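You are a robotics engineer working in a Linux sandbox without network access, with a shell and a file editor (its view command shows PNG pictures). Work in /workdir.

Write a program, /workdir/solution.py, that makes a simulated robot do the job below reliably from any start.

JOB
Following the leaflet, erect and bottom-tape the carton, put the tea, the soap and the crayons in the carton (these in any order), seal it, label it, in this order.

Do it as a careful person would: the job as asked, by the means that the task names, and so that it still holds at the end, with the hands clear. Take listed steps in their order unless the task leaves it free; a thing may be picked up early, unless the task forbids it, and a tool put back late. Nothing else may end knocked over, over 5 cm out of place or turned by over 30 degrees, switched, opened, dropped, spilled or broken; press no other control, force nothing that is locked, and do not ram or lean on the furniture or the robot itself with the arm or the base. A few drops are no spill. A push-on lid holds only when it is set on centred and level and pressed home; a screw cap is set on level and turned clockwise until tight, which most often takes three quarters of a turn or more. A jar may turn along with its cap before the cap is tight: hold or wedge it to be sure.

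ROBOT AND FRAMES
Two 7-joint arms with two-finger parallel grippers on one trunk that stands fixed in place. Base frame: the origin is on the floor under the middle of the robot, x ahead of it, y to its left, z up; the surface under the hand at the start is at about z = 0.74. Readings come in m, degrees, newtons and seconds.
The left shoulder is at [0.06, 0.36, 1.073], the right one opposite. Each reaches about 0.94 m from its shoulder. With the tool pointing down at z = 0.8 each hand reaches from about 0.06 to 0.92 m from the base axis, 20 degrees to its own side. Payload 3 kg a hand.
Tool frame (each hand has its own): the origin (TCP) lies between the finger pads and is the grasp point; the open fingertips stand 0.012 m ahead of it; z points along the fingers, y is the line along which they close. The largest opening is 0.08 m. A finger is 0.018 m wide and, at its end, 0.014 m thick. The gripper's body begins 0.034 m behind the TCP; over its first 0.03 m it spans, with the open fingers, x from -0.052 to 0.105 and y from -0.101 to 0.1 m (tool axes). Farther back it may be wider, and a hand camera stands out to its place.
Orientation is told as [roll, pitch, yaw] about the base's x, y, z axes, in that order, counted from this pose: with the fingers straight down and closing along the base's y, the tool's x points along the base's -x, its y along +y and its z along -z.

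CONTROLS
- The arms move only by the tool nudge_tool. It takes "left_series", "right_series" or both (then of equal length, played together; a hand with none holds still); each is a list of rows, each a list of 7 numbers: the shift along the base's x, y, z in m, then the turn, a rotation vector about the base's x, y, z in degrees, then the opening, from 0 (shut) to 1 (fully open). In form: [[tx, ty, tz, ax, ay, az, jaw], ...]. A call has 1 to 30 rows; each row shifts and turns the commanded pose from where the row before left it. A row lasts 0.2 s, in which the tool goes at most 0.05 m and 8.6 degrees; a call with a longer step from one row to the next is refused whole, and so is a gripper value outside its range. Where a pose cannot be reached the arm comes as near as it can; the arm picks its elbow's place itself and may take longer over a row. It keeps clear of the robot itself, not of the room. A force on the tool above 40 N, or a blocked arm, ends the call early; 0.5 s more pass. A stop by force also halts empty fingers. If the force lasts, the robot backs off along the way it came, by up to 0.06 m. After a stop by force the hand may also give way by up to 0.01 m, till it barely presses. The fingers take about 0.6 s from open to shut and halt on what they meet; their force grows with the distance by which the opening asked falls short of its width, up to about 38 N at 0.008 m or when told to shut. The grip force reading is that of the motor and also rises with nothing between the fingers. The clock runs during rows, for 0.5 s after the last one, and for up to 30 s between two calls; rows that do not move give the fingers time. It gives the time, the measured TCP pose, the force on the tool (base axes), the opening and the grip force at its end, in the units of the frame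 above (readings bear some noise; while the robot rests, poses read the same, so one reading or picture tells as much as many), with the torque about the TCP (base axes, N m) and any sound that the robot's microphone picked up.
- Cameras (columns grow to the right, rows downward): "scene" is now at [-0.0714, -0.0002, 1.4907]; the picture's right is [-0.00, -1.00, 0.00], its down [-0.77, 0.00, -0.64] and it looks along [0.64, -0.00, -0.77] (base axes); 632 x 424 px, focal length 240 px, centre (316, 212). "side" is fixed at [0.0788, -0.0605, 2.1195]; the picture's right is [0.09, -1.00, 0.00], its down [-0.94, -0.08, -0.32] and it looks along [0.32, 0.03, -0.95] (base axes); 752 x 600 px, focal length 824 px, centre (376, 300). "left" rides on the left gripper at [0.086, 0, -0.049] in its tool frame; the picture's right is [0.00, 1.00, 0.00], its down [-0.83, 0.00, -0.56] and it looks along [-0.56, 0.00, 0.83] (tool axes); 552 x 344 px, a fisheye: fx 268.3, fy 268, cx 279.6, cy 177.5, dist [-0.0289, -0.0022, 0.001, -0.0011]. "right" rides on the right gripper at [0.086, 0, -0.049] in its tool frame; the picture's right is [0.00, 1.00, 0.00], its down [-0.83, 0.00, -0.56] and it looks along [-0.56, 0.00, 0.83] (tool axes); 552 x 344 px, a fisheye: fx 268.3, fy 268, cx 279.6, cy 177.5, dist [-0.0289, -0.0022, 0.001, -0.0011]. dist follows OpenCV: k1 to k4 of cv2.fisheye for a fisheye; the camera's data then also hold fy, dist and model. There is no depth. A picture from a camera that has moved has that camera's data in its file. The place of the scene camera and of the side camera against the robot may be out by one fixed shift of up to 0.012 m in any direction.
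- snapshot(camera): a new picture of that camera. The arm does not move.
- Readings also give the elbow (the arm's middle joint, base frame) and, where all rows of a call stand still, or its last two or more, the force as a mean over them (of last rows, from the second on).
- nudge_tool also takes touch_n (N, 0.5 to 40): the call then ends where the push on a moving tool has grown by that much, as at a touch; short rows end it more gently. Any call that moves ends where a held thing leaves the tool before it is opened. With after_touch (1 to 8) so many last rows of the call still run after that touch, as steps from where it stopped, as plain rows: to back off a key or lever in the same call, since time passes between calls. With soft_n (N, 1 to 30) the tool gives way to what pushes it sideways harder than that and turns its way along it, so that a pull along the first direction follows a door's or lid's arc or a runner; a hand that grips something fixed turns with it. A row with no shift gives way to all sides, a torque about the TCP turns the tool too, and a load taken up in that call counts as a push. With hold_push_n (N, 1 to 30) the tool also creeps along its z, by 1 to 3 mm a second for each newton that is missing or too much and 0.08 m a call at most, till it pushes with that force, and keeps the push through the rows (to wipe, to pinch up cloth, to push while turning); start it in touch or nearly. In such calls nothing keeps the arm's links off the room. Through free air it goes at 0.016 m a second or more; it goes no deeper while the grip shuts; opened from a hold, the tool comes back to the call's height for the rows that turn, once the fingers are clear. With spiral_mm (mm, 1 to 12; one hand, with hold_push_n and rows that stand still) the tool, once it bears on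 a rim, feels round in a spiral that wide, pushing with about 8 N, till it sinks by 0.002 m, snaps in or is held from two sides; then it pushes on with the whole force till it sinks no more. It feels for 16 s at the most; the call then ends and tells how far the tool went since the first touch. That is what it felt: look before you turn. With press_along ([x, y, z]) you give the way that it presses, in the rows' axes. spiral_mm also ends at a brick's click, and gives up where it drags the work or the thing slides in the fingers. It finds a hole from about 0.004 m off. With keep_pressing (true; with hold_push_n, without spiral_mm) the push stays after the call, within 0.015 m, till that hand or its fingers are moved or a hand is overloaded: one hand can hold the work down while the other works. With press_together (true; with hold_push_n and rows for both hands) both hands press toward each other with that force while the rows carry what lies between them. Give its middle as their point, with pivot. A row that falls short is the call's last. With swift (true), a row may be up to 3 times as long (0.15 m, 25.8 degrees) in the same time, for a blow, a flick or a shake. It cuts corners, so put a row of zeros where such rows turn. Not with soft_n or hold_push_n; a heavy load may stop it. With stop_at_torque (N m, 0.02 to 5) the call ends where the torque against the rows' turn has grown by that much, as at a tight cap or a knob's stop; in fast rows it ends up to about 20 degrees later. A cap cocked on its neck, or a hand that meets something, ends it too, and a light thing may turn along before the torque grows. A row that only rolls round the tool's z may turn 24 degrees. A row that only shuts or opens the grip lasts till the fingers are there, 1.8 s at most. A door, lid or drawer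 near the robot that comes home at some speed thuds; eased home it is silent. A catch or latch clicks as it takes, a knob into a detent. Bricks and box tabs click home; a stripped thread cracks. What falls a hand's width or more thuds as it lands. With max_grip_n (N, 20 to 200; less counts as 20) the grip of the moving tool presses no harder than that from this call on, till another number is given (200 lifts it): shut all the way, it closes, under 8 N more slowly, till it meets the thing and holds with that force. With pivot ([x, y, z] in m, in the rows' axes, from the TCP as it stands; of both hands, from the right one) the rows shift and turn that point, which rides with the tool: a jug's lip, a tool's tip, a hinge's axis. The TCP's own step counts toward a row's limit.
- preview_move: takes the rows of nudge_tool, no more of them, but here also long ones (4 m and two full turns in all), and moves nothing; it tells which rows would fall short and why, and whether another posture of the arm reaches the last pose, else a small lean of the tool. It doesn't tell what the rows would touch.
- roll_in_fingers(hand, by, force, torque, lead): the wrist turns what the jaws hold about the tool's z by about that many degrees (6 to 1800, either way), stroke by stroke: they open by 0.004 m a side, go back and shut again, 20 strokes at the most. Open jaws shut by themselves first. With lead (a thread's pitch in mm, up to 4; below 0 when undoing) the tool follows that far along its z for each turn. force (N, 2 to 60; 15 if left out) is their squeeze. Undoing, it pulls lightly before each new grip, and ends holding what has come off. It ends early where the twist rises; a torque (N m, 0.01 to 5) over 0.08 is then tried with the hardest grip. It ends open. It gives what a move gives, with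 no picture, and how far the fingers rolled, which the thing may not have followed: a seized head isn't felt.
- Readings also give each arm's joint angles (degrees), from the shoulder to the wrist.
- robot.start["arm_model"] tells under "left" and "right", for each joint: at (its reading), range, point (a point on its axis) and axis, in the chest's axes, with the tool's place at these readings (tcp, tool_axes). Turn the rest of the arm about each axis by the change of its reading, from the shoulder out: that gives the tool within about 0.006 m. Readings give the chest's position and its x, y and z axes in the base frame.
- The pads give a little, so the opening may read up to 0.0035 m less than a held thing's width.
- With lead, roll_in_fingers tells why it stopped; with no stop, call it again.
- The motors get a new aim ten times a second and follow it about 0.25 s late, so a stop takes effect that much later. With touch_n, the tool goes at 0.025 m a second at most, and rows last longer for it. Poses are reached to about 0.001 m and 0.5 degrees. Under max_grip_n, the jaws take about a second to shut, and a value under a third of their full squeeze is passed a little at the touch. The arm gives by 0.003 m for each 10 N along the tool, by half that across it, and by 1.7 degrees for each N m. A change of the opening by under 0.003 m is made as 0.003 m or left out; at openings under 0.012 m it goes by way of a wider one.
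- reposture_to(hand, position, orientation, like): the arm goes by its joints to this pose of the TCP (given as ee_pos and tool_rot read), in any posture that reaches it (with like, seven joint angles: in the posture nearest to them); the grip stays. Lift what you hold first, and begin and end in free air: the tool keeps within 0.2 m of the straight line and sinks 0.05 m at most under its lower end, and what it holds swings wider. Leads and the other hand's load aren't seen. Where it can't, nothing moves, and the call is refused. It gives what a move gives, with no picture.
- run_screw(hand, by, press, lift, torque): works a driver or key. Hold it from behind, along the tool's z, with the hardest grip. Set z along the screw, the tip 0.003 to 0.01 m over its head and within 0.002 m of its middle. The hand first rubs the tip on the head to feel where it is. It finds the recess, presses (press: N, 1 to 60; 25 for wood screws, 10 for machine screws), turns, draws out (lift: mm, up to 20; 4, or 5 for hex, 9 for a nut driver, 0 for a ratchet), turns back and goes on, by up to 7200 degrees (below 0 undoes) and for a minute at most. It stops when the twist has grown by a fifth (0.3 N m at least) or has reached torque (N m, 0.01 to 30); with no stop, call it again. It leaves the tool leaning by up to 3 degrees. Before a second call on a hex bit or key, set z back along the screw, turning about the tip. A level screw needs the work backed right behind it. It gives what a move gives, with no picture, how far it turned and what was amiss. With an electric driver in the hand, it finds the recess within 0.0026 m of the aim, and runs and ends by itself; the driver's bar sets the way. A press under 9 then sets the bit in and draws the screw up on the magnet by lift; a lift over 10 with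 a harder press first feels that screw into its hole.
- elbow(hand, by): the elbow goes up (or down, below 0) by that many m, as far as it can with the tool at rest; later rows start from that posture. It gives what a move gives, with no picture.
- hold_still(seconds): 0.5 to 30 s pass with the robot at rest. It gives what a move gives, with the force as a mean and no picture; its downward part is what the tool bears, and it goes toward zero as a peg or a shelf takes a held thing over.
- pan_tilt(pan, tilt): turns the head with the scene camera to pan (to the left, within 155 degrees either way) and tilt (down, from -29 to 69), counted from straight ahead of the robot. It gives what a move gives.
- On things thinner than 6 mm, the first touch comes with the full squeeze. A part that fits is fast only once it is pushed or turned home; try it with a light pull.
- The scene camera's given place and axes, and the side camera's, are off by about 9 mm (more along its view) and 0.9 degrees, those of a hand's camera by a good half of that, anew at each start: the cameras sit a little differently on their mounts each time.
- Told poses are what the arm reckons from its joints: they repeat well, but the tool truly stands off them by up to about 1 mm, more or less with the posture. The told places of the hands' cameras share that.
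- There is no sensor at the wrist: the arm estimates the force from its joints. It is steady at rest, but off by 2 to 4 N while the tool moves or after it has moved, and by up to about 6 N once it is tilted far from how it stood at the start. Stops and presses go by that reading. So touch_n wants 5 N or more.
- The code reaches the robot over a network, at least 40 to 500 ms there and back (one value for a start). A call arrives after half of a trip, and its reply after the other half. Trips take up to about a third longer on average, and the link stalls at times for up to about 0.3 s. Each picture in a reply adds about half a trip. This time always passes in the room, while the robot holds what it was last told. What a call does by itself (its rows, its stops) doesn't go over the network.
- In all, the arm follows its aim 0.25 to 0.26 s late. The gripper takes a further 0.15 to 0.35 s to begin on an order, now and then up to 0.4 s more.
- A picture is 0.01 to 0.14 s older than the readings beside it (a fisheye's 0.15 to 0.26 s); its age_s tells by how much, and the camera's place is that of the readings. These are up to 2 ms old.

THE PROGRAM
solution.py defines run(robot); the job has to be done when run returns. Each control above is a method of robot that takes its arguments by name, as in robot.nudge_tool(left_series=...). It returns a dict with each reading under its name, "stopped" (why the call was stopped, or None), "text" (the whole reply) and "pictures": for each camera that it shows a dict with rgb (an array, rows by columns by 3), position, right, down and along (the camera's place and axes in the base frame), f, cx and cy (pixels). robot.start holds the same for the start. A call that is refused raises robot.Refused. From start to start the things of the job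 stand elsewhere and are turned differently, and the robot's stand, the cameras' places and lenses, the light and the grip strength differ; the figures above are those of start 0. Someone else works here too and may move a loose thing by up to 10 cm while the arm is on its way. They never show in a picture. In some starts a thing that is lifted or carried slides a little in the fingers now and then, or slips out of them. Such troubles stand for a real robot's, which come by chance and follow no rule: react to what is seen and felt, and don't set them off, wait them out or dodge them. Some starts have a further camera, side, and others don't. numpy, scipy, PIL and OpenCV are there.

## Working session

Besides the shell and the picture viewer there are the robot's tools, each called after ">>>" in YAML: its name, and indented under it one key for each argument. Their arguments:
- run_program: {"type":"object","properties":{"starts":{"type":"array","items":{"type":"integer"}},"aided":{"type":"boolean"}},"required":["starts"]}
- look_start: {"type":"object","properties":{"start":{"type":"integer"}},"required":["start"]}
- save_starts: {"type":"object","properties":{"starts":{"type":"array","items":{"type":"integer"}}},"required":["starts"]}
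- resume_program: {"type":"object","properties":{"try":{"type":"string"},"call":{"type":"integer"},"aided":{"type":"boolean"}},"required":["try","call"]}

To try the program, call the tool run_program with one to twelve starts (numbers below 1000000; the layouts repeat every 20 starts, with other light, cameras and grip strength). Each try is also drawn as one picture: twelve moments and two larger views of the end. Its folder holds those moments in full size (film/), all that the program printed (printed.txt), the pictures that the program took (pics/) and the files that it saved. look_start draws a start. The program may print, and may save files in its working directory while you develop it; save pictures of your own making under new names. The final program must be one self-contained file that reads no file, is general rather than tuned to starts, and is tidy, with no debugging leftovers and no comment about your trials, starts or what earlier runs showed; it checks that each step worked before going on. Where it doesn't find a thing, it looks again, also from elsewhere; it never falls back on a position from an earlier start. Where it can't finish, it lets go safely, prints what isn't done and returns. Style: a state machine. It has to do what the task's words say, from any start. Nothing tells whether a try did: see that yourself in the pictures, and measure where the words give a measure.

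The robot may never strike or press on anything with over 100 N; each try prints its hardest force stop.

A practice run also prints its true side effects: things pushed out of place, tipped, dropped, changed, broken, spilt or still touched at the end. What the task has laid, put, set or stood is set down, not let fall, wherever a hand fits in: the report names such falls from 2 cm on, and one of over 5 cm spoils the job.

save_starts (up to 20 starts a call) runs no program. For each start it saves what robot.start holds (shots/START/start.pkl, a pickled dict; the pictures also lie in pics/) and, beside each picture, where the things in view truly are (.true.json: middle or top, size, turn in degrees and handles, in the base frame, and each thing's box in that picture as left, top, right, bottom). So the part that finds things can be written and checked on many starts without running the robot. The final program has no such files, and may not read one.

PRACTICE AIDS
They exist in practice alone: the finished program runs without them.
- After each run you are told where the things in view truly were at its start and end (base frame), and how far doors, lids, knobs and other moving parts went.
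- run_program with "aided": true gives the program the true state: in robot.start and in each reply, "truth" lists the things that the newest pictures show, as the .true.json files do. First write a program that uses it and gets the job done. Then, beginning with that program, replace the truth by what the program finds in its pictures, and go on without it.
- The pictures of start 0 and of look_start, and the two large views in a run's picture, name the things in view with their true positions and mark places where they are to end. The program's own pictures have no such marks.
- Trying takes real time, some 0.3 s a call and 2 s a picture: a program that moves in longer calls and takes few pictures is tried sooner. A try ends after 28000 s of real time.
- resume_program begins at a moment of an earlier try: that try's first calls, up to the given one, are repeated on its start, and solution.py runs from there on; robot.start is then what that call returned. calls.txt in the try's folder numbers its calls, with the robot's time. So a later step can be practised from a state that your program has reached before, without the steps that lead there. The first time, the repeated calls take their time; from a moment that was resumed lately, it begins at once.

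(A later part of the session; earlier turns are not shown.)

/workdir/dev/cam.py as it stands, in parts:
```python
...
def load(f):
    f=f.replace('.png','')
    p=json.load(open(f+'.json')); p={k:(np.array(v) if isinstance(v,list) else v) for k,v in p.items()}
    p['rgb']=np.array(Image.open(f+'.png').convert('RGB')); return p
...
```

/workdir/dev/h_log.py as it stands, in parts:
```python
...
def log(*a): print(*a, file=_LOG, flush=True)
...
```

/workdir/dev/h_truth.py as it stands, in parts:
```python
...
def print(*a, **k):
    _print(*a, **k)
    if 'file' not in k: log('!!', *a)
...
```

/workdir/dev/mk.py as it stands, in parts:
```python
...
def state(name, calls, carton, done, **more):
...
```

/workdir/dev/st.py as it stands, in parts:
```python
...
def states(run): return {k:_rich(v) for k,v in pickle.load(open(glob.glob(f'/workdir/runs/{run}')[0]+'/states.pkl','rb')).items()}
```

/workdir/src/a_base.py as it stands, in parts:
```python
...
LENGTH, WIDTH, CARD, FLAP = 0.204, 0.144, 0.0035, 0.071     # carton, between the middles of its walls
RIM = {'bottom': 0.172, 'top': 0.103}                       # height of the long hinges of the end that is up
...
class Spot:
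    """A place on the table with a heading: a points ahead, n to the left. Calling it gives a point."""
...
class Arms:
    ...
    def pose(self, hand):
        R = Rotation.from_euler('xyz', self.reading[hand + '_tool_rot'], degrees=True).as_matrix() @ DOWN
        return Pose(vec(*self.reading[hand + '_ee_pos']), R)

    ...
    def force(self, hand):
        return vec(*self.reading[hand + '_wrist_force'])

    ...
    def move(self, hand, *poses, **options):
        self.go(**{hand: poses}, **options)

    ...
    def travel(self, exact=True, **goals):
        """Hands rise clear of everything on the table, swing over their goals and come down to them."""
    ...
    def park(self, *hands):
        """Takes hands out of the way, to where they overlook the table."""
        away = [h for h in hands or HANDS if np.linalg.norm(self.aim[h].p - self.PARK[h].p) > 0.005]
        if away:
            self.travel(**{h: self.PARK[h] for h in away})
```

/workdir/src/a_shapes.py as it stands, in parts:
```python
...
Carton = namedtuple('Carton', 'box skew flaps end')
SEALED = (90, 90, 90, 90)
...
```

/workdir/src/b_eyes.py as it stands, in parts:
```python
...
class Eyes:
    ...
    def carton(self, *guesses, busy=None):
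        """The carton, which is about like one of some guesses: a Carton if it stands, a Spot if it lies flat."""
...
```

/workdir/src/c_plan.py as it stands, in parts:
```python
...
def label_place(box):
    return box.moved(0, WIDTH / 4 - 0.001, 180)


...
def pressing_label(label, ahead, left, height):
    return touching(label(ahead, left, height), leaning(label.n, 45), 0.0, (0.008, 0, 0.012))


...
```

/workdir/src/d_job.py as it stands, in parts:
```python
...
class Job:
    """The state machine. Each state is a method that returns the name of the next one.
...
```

View /tmp/a.png

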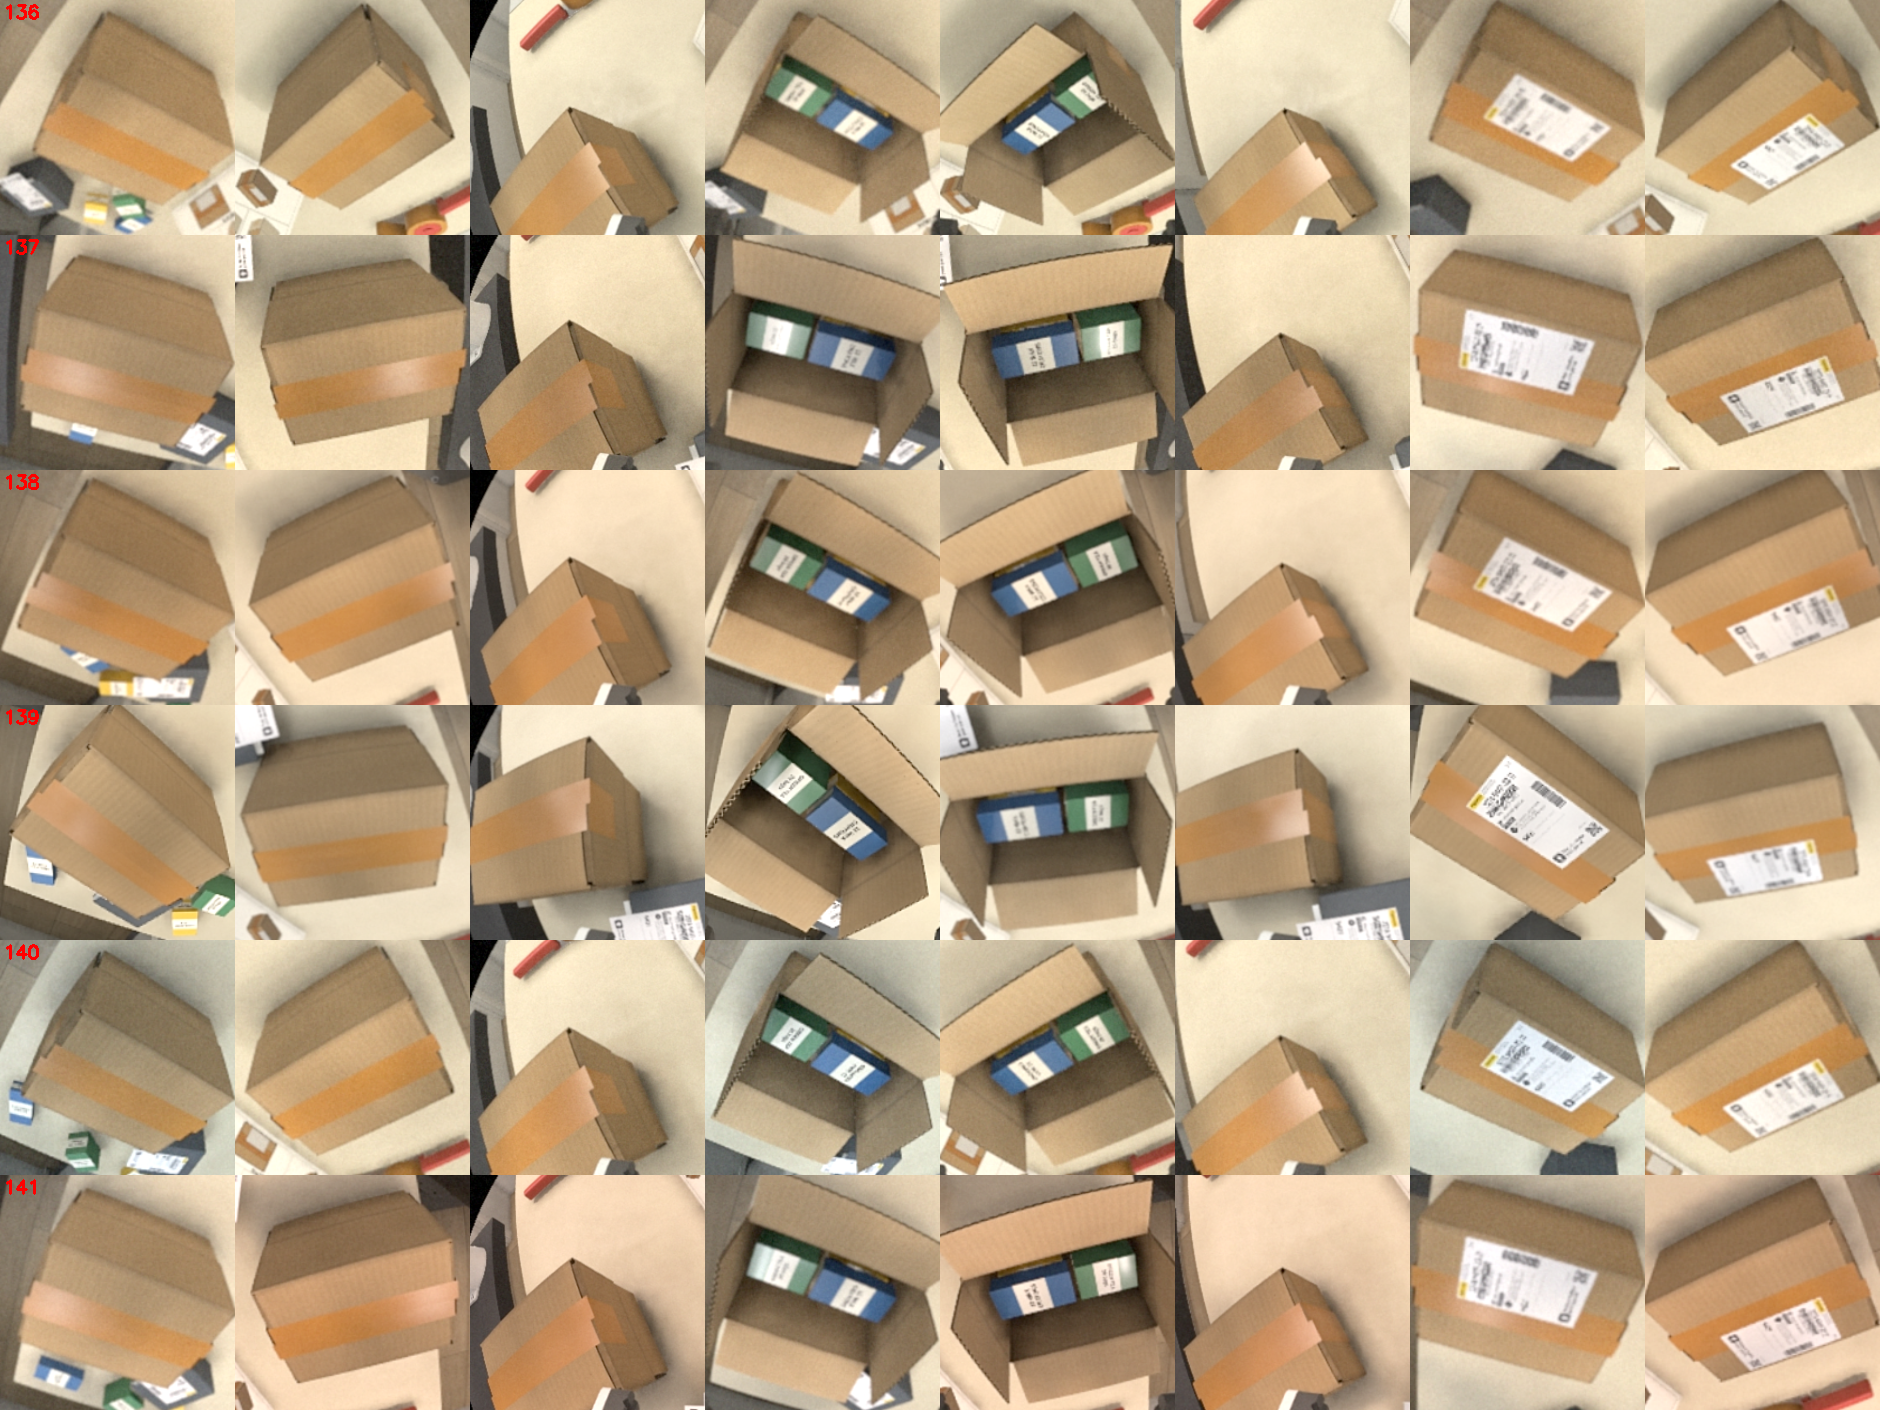

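View /tmp/b.png

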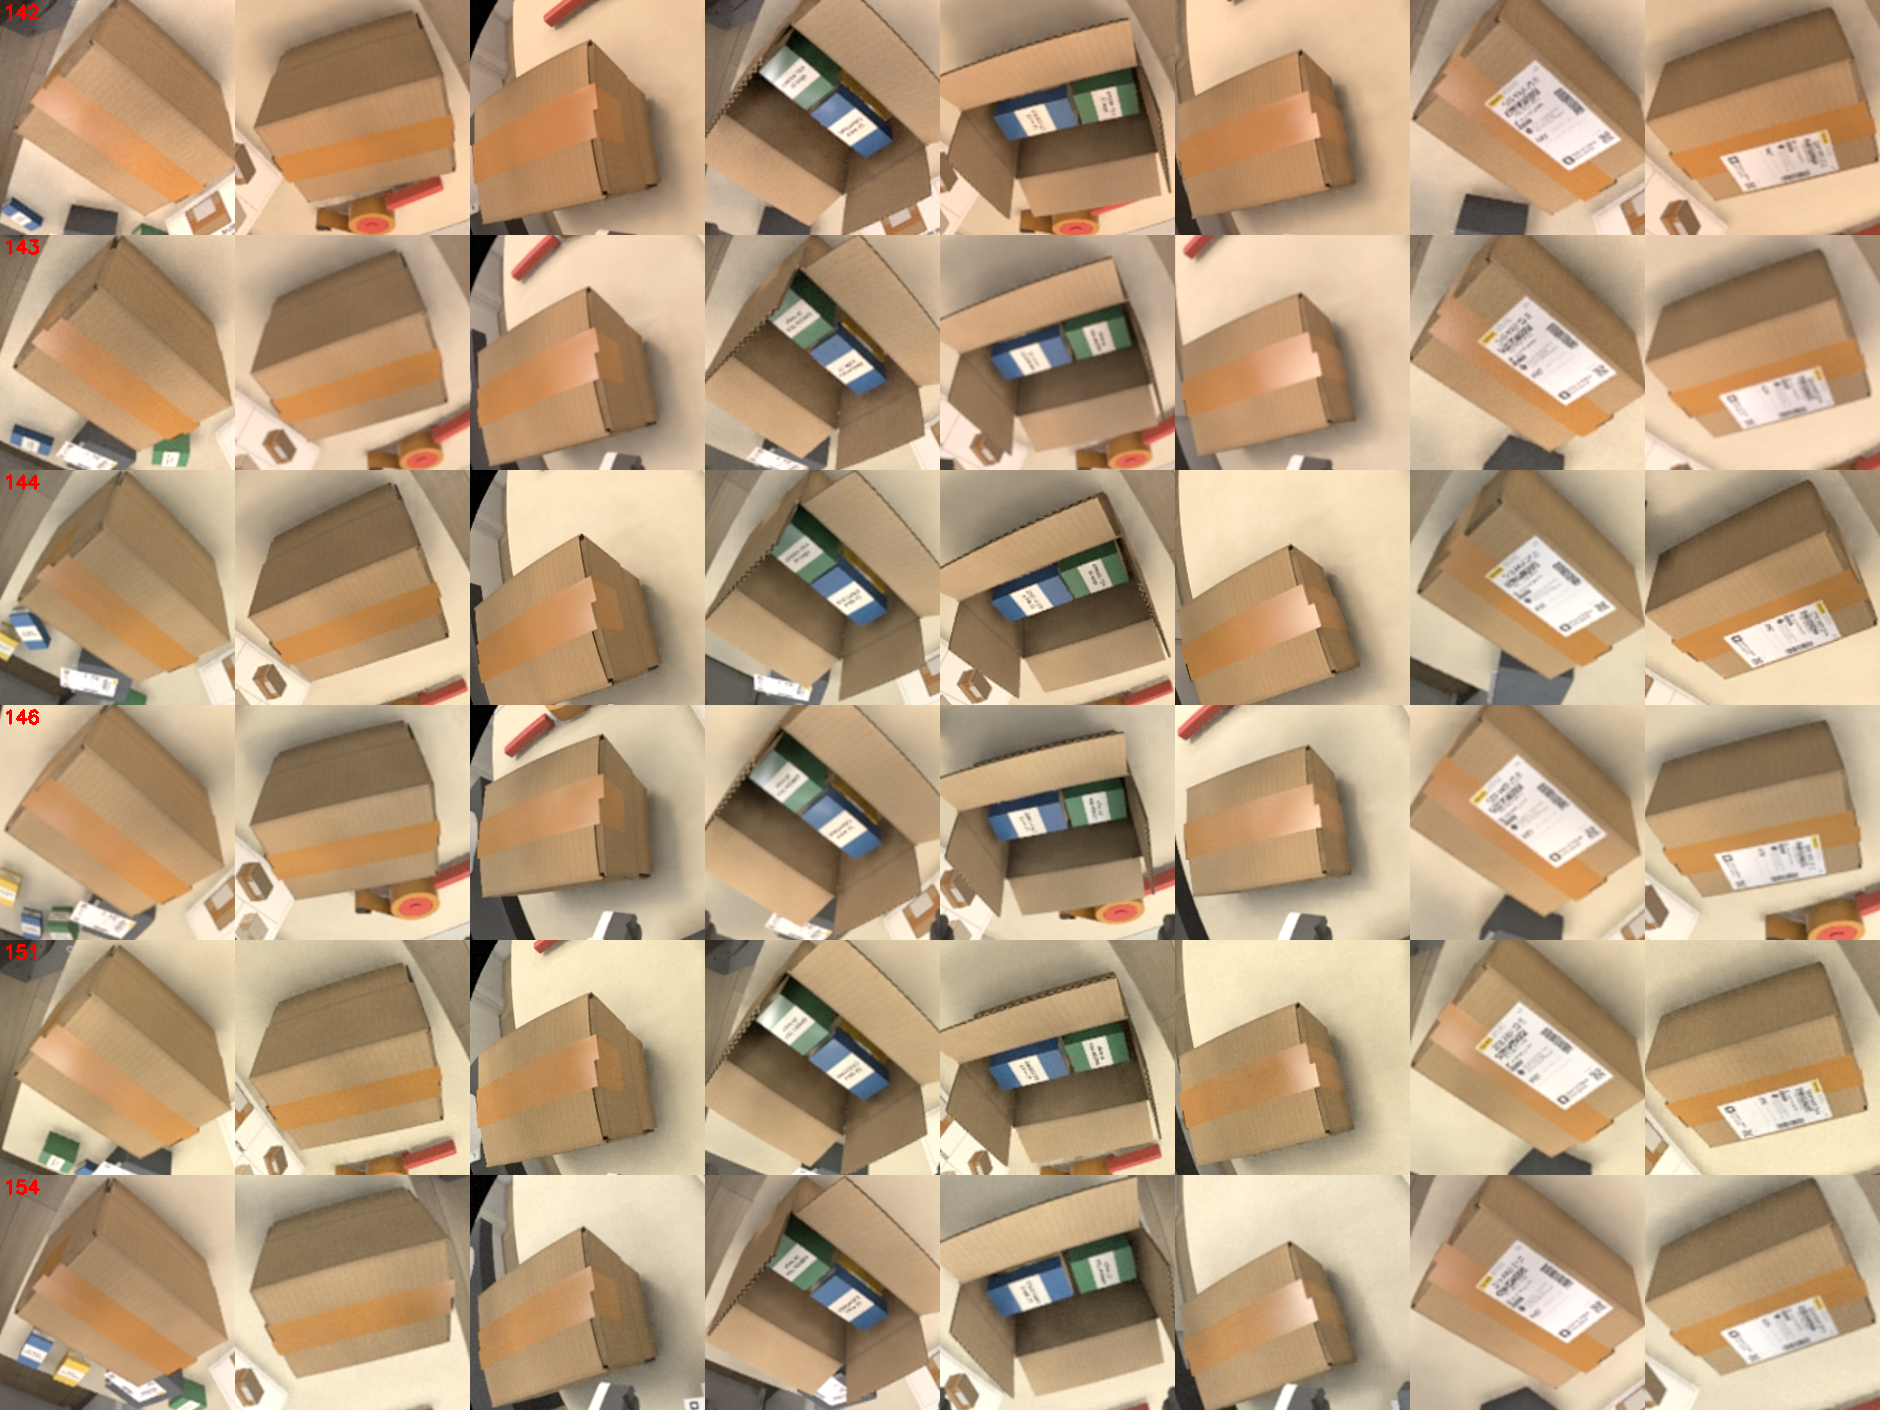

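```bash
cd /workdir && sed -n '/^def viewing/,/^class Eyes/p;/    def snapshots/,/    def survey/p;/    def search/,/    def carton/p' src/b_eyes.py; sed -n '/^def pressing_label/,/^class Block/p' src/c_plan.py; tail -62 runs/103_start137/calls.txt | awk '{printf "%s:%d:%s ", $1,$2,substr($4,1,1)}'
```

```text
def viewing(hand, target, offset):
    """The pose that looks at a target from about this offset, but not from too near the shoulder."""
    x, y, _ = target + offset - SHOULDER[hand]
    eye = target + offset + max(np.sqrt(max(0.33 ** 2 - y ** 2, 0)) - x, 0) * X
    return looking(eye, target, unit((target - eye + 0.12 * (target - SHOULDER[hand])) * (1, 1, 0) + max(eye[0] - target[0], 0) * X))


def overview(x, apart, z, aim, roll):
    return {h: looking(vec(x, 0.09 + side * apart, z), vec(aim, 0.09 + side * 0.19, TABLE), level(-side * roll))
            for h, side in SIDE.items()}


class Eyes:
    def snapshots(self, poses):
        away = {h: pose for h, pose in poses.items() if np.linalg.norm(self.arms.aim[h].p - pose.p) > 0.02}
        if away:
            self.arms.travel(exact=False, **away)
        self.arms.wait(0.5)                             # a picture is older than the pose told with it
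        return [(h, self.robot.snapshot(camera=h)['pictures'][h]) for h in poses]

    def develop(self, snapshots):
        self.pictures = [Picture(told, self.mounts[h], self.colours[h]) for h, told in snapshots]
        return self.pictures

    def look(self, **poses):
        return self.develop(self.snapshots(poses))

    def glance(self, hand):
        return self.look(**{hand: self.arms.aim[hand]})

    # ---- finding

    def survey(self):
    def search(self, shapes):
        """Looks the whole table over from other places, with the hands that are open."""
        for poses in (Arms.PARK, *self.OVERVIEWS):
            pictures = self.look(**{h: poses[h] for h in HANDS if self.arms.aim[h].jaw > 0})
            if fit := best_fit(shapes, pictures, self.table):
                return fit
        raise Trouble(f'no picture shows the {shapes[0].name}')

    def find(self, shapes, view):
        """Measures a thing that has one of these shapes. view gives the poses that see a spot well."""
        for aside in (0, 0, 0.08, -0.08):               # glare may spoil one view
            poses = {h: pose.shifted(aside * pose.R[:, 1]).raised(abs(aside) / 2) for h, pose in view(shapes[0].guess).items()}
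            fit = best_fit(shapes, self.look(**poses), self.table)
            if fit and fit.spot.near(shapes[0].guess, 0.04, 180):
                return fit
            fit = fit or self.search(shapes)
            for shape in shapes:
                shape.guess = fit.spot
        raise Trouble(f'the {shapes[0].name} cannot be measured')

    def flat(self, guess):
        def view(flat):
            return {h: viewing(h, flat() + 0.03 * X, vec(-0.17, side * 0.2, 0.33)) for h, side in SIDE.items()}

        return self.find([FlatShape(guess)], view).spot

    def carton(self, *guesses, busy=None):
def pressing_label(label, ahead, left, height):
    return touching(label(ahead, left, height), leaning(label.n, 45), 0.0, (0.008, 0, 0.012))


# ---------------------------------------------------------------------------- room and reach

class Block:
606:1147:s 607:1150:r 608:1152:n 609:1158:n 610:1161:n 611:1163:n 612:1165:n 613:1168:n 614:1169:n 615:1171:n 616:1173:n 617:1177:n 618:1178:h 619:1179:n 620:1180:n 621:1182:n 622:1184:r 623:1187:r 624:1189:n 625:1192:r 626:1194:r 627:1195:n 628:1196:h 629:1196:s 630:1196:s 631:1199:r 632:1200:n 633:1207:n 634:1209:n 635:1216:n 636:1220:n 637:1223:n 638:1224:h 639:1226:n 640:1226:n 641:1229:n 642:1231:r 643:1233:r 644:1235:n 645:1238:r 646:1240:r 647:1241:n 648:1242:h 649:1242:s 650:1242:s 651:1245:r 652:1246:n 653:1253:n 654:1255:n 655:1262:n 656:1265:n 657:1272:n 658:1276:n 659:1277:n 660:1279:r 661:1281:n 662:1282:h 663:1282:s 664:1282:s 665:1286:r 666:1288:r 667:1289:n 
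```

```bash
cd /workdir/dev && export OMP_NUM_THREADS=1 && cat > z9.py <<'E'
from mk import *
R='103_start137'
state(R,{630:'dab_label'},Carton(Spot(0.392,0.058,1),92.8,SEALED,'top'),Job.STEPS[:6])
f='/workdir/runs/'+R+'/states.pkl'; s=pickle.load(open(f,'rb')); s[630][0]['gun']=None; pickle.dump(s,open(f,'wb'))
E
python z9.py; cat > x91.py <<'E'
def _dab(self):
    arms, label, lid = self.arms, label_place(self.carton.box), RIM['top'] + CARD
    arms.park('right')
    arms.travel(left=pressing_label(label, 0.04, 0, lid + 0.02))
    for left in (0, -0.02, 0.02):
        for ahead in np.linspace(0.04, -0.04, 5):
            P=[pressing_label(label, ahead, left, lid + height) for height in (0.02, 0.003, -0.002, -0.002, 0.02)]
            try: arms.move('left', *P[:4], step=0.012); res=''
            except Trouble as e: res=str(e)[:20]
            log('##',left,round(ahead,2),arms.force('left').round(),((arms.pose('left').p-P[3].p)*1000).round(1),np.round(arms.reading['left_joint angles']),res)
            arms.move('left',P[4])
    raise SystemExit
Job.dab_label=_dab
E
cd .. && ./B resume=103_137@630 extra=dev/x91.py
```

```text
103_start137 (0.449, 0.510) heading 2.8 (0.350, -0.060) heading 0.0 (0.725, 0.163) heading -5.4
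```

>>> resume_program:
  try: "103_start137"
  call: 630

```text
start 137: the program ran to its end; ended at 1247 s after 34 calls; force stops 1, the hardest at 40 N; side effects: none; picture: runs/104_start137/film.png
truly, at the start (base frame, m): carton middle [0.388, 0.231, 0.742], turned -99.0 degrees; tea middle [0.497, -0.058, 0.77], turned 77.0 degrees; carton inside top [0.344, 0.238, 0.813], turned -99.0 degrees; soap middle [0.341, -0.126, 0.757], turned 133.0 degrees; crayons middle [0.335, -0.311, 0.754], turned -4.0 degrees; return waybill middle [0.507, -0.213, 0.815], turned -102.0 degrees; carton left top flap middle [0.474, 0.248, 0.748], turned to 0.0 degrees (shut 90.0, open 0.0); red tape gun middle [0.451, 0.509, 0.769], turned 3.0 degrees; carton left wall middle [0.393, 0.261, 0.748], turned to 2.0 degrees (shut 90.0, open 0.0); carton front top flap middle [0.474, 0.218, 0.742], turned to 0.0 degrees (shut 90.0, open 0.0); label feeder middle [0.533, -0.219, 0.777], turned -102.0 degrees; leaflet middle [0.722, 0.163, 0.873], turned -96.0 degrees; carton left bottom flap middle [0.311, 0.273, 0.748], turned to 0.0 degrees (shut 90.0, open 0.0); carton front bottom flap middle [0.303, 0.244, 0.742], turned to 0.0 degrees (shut 90.0, open 0.0); carton back top flap middle [0.452, 0.08, 0.751], turned to 0.0 degrees (shut 90.0, open 0.0); carton back wall middle [0.367, 0.093, 0.751], turned to 178.0 degrees (shut 90.0, open 0.0)
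truly, at the end (base frame, m): carton middle [0.386, 0.13, 0.792], turned 1.0 degrees; tea middle [0.338, 0.06, 0.777], turned -89.0 degrees; carton inside top [0.387, 0.059, 0.748], turned 1.0 degrees; soap middle [0.43, 0.06, 0.764], turned -89.0 degrees; crayons middle [0.433, 0.061, 0.795], turned -89.0 degrees; return waybill middle [0.388, 0.091, 0.845], turned 91.0 degrees; carton right top flap middle [0.457, 0.058, 0.839], turned to 89.9 degrees (shut 90.0, open 0.0); carton front top flap middle [0.387, 0.095, 0.843], turned to 90.2 degrees (shut 90.0, open 0.0); carton back top flap middle [0.394, 0.023, 0.843], turned to 90.1 degrees (shut 90.0, open 0.0); carton left top flap middle [0.324, 0.059, 0.839], turned to 89.9 degrees (shut 90.0, open 0.0); carton back wall middle [0.395, -0.013, 0.792], turned to 92.8 degrees (shut 90.0, open 0.0); carton front bottom flap middle [0.387, 0.095, 0.742], turned to 90.0 degrees (shut 90.0, open 0.0); carton back bottom flap middle [0.394, 0.023, 0.742], turned to 90.0 degrees (shut 90.0, open 0.0); carton left wall middle [0.289, 0.057, 0.792], turned to 87.2 degrees (shut 90.0, open 0.0); carton left bottom flap middle [0.324, 0.059, 0.745], turned to 89.7 degrees (shut 90.0, open 0.0); leaflet middle [0.722, 0.163, 0.873], turned -96.0 degrees
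truly, parts that move: carton left top flap turns from 90 (shut) to 0 (open) degrees: 0 at the start, -0.7 to 110.6 on the way, 89.9 at the end; carton left wall turns from 90 (shut) to 0 (open) degrees: 2 at the start, 2 to 135 on the way, 87.2 at the end; carton front top flap turns from 90 (shut) to 0 (open) degrees: 0 at the start, -116.2 to 90.9 on the way, 90.2 at the end; carton left bottom flap turns from 90 (shut) to 0 (open) degrees: 0 at the start, 0 to 111.5 on the way, 89.7 at the end; carton front bottom flap turns from 90 (shut) to 0 (open) degrees: 0 at the start, -78.1 to 91 on the way, 90 at the end; carton back top flap turns from 90 (shut) to 0 (open) degrees: 0 at the start, -116.4 to 90.4 on the way, 90.1 at the end; carton back wall turns from 90 (shut) to 0 (open) degrees: 178 at the start, 45 to 178 on the way, 92.8 at the end; carton right top flap turns from 90 (shut) to 0 (open) degrees: -0 at the start, -0 to 108.1 on the way, 89.9 at the end
stopped at dab_label
```

```bash
cd /workdir && cp dev/solution_103.py solution.py; d=$(ls -d runs/* | tail -1); echo $d; grep '##' $d/log.txt | cut -c1-150
```

```text
runs/104_start137
## 0 0.04 [-4.  0.  5.] [0.1 0.6 1.6] [  41.    0.   -6.  158.  103.   36. -150.] 
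## 0 0.02 [-3.  1.  6.] [-0.4  0.4  1.4] [  40.    2.   -7.  156.  100.   37. -149.] 
## 0 0.0 [-2.  0.  6.] [-0.2 -0.   1.5] [  38.    4.   -7.  153.   97.   38. -147.] 
## 0 -0.02 [-3.  0.  5.] [0.1 0.2 1.5] [  37.    6.   -8.  150.   95.   39. -146.] 
## 0 -0.04 [-3.  2.  4.] [-0.   0.4  1.7] [  36.    8.   -8.  147.   92.   39. -144.] 
## -0.02 0.04 [-3. -0.  5.] [-0.4  0.6  1.5] [  37.   -1.   -5.  160.  100.   37. -150.] 
## -0.02 0.02 [-3. -0.  6.] [0.2 1.1 1.5] [  36.    1.   -6.  158.   97.   38. -149.] 
## -0.02 0.0 [-2.  1.  5.] [-0.3  0.8  1.5] [  34.    3.   -6.  155.   95.   39. -148.] 
## -0.02 -0.02 [-0.  0.  4.] [0.  0.8 1.6] [  33.    5.   -7.  152.   93.   40. -147.] 
## -0.02 -0.04 [-2. -0.  6.] [-0.6  1.3  1.5] [  32.    7.   -7.  149.   90.   40. -145.] 
## 0.02 0.04 [-2.  2.  5.] [-0.8  0.7  1.5] [  38.    2.    0.  156.  105.   35. -150.] 
## 0.02 0.02 [-3. -0.  7.] [-0.4  0.3  1.5] [  37.    4.   -1.  154.  102.   36. -148.] 
## 0.02 0.0 [-1.  1.  5.] [-0.2  1.2  1.5] [  35.    6.   -1.  151.   99.   36. -147.] 
## 0.02 -0.02 [-2.  1.  8.] [0.3 0.3 1.5] [  40.    8.   -8.  148.   97.   38. -145.] 
## 0.02 -0.04 [-1.  1.  5.] [-0.2  0.2  1.3] [  38.   10.   -8.  146.   94.   38. -144.] 
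```

```bash
cd /workdir && ./B final && cmp solution.py dev/solution_103.py && echo "same as the tested file"; ls runs/103_start136 | tr '\n' ' '; [ -e runs/103_start136/solution.py ] && cmp solution.py runs/103_start136/solution.py && echo identical; echo; grep -nE "open\(|pickle|imwrite|imread|truth|TODO|debug|dbg|\btrials?\b|\bstart [0-9]|earlier run|sleep" solution.py; grep -n "print(" solution.py; python - <<'E'
import ast,re
s=open('solution.py').read(); t=ast.parse(s)
names=[n.name for n in ast.walk(t) if isinstance(n,(ast.FunctionDef,ast.ClassDef))]+[a.asname or a.name for n in ast.walk(t) if isinstance(n,(ast.Import,ast.ImportFrom)) for a in n.names]+[x.id for n in t.body if isinstance(n,ast.Assign) for g in n.targets for x in ast.walk(g) if isinstance(x,ast.Name)]
print('unused:',[n for n in set(names) if not n.startswith('__') and len(re.findall(r'\b'+n+r'\b',s))<2])
E
```

```text
same as the tested file
calls.txt film film.png pics printed.txt solution.py identical

535:                trial = 2 * values - start if move is None else values + move
536:                if (value := score(trial)) > best:
537:                    values, best = trial, value
770:        def score(trial):
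771:            return fine(trial) - 12 * np.minimum(abs(trial[4:] - self.rest[1:]), 20).sum()
1314:        trial, least = copy(self), 1
1315:        trial.goods = dict(self.goods)
1317:            spot, room = trial.free_place(name)
1318:            trial.goods[name] = Block(spot, self.goods[name].size)
1420:                print(f'{self.state}: {trouble}')
1423:        print('Not done: ' + ', '.join(missing) if missing else 'The carton is packed, sealed and labelled.')
unused: []
```

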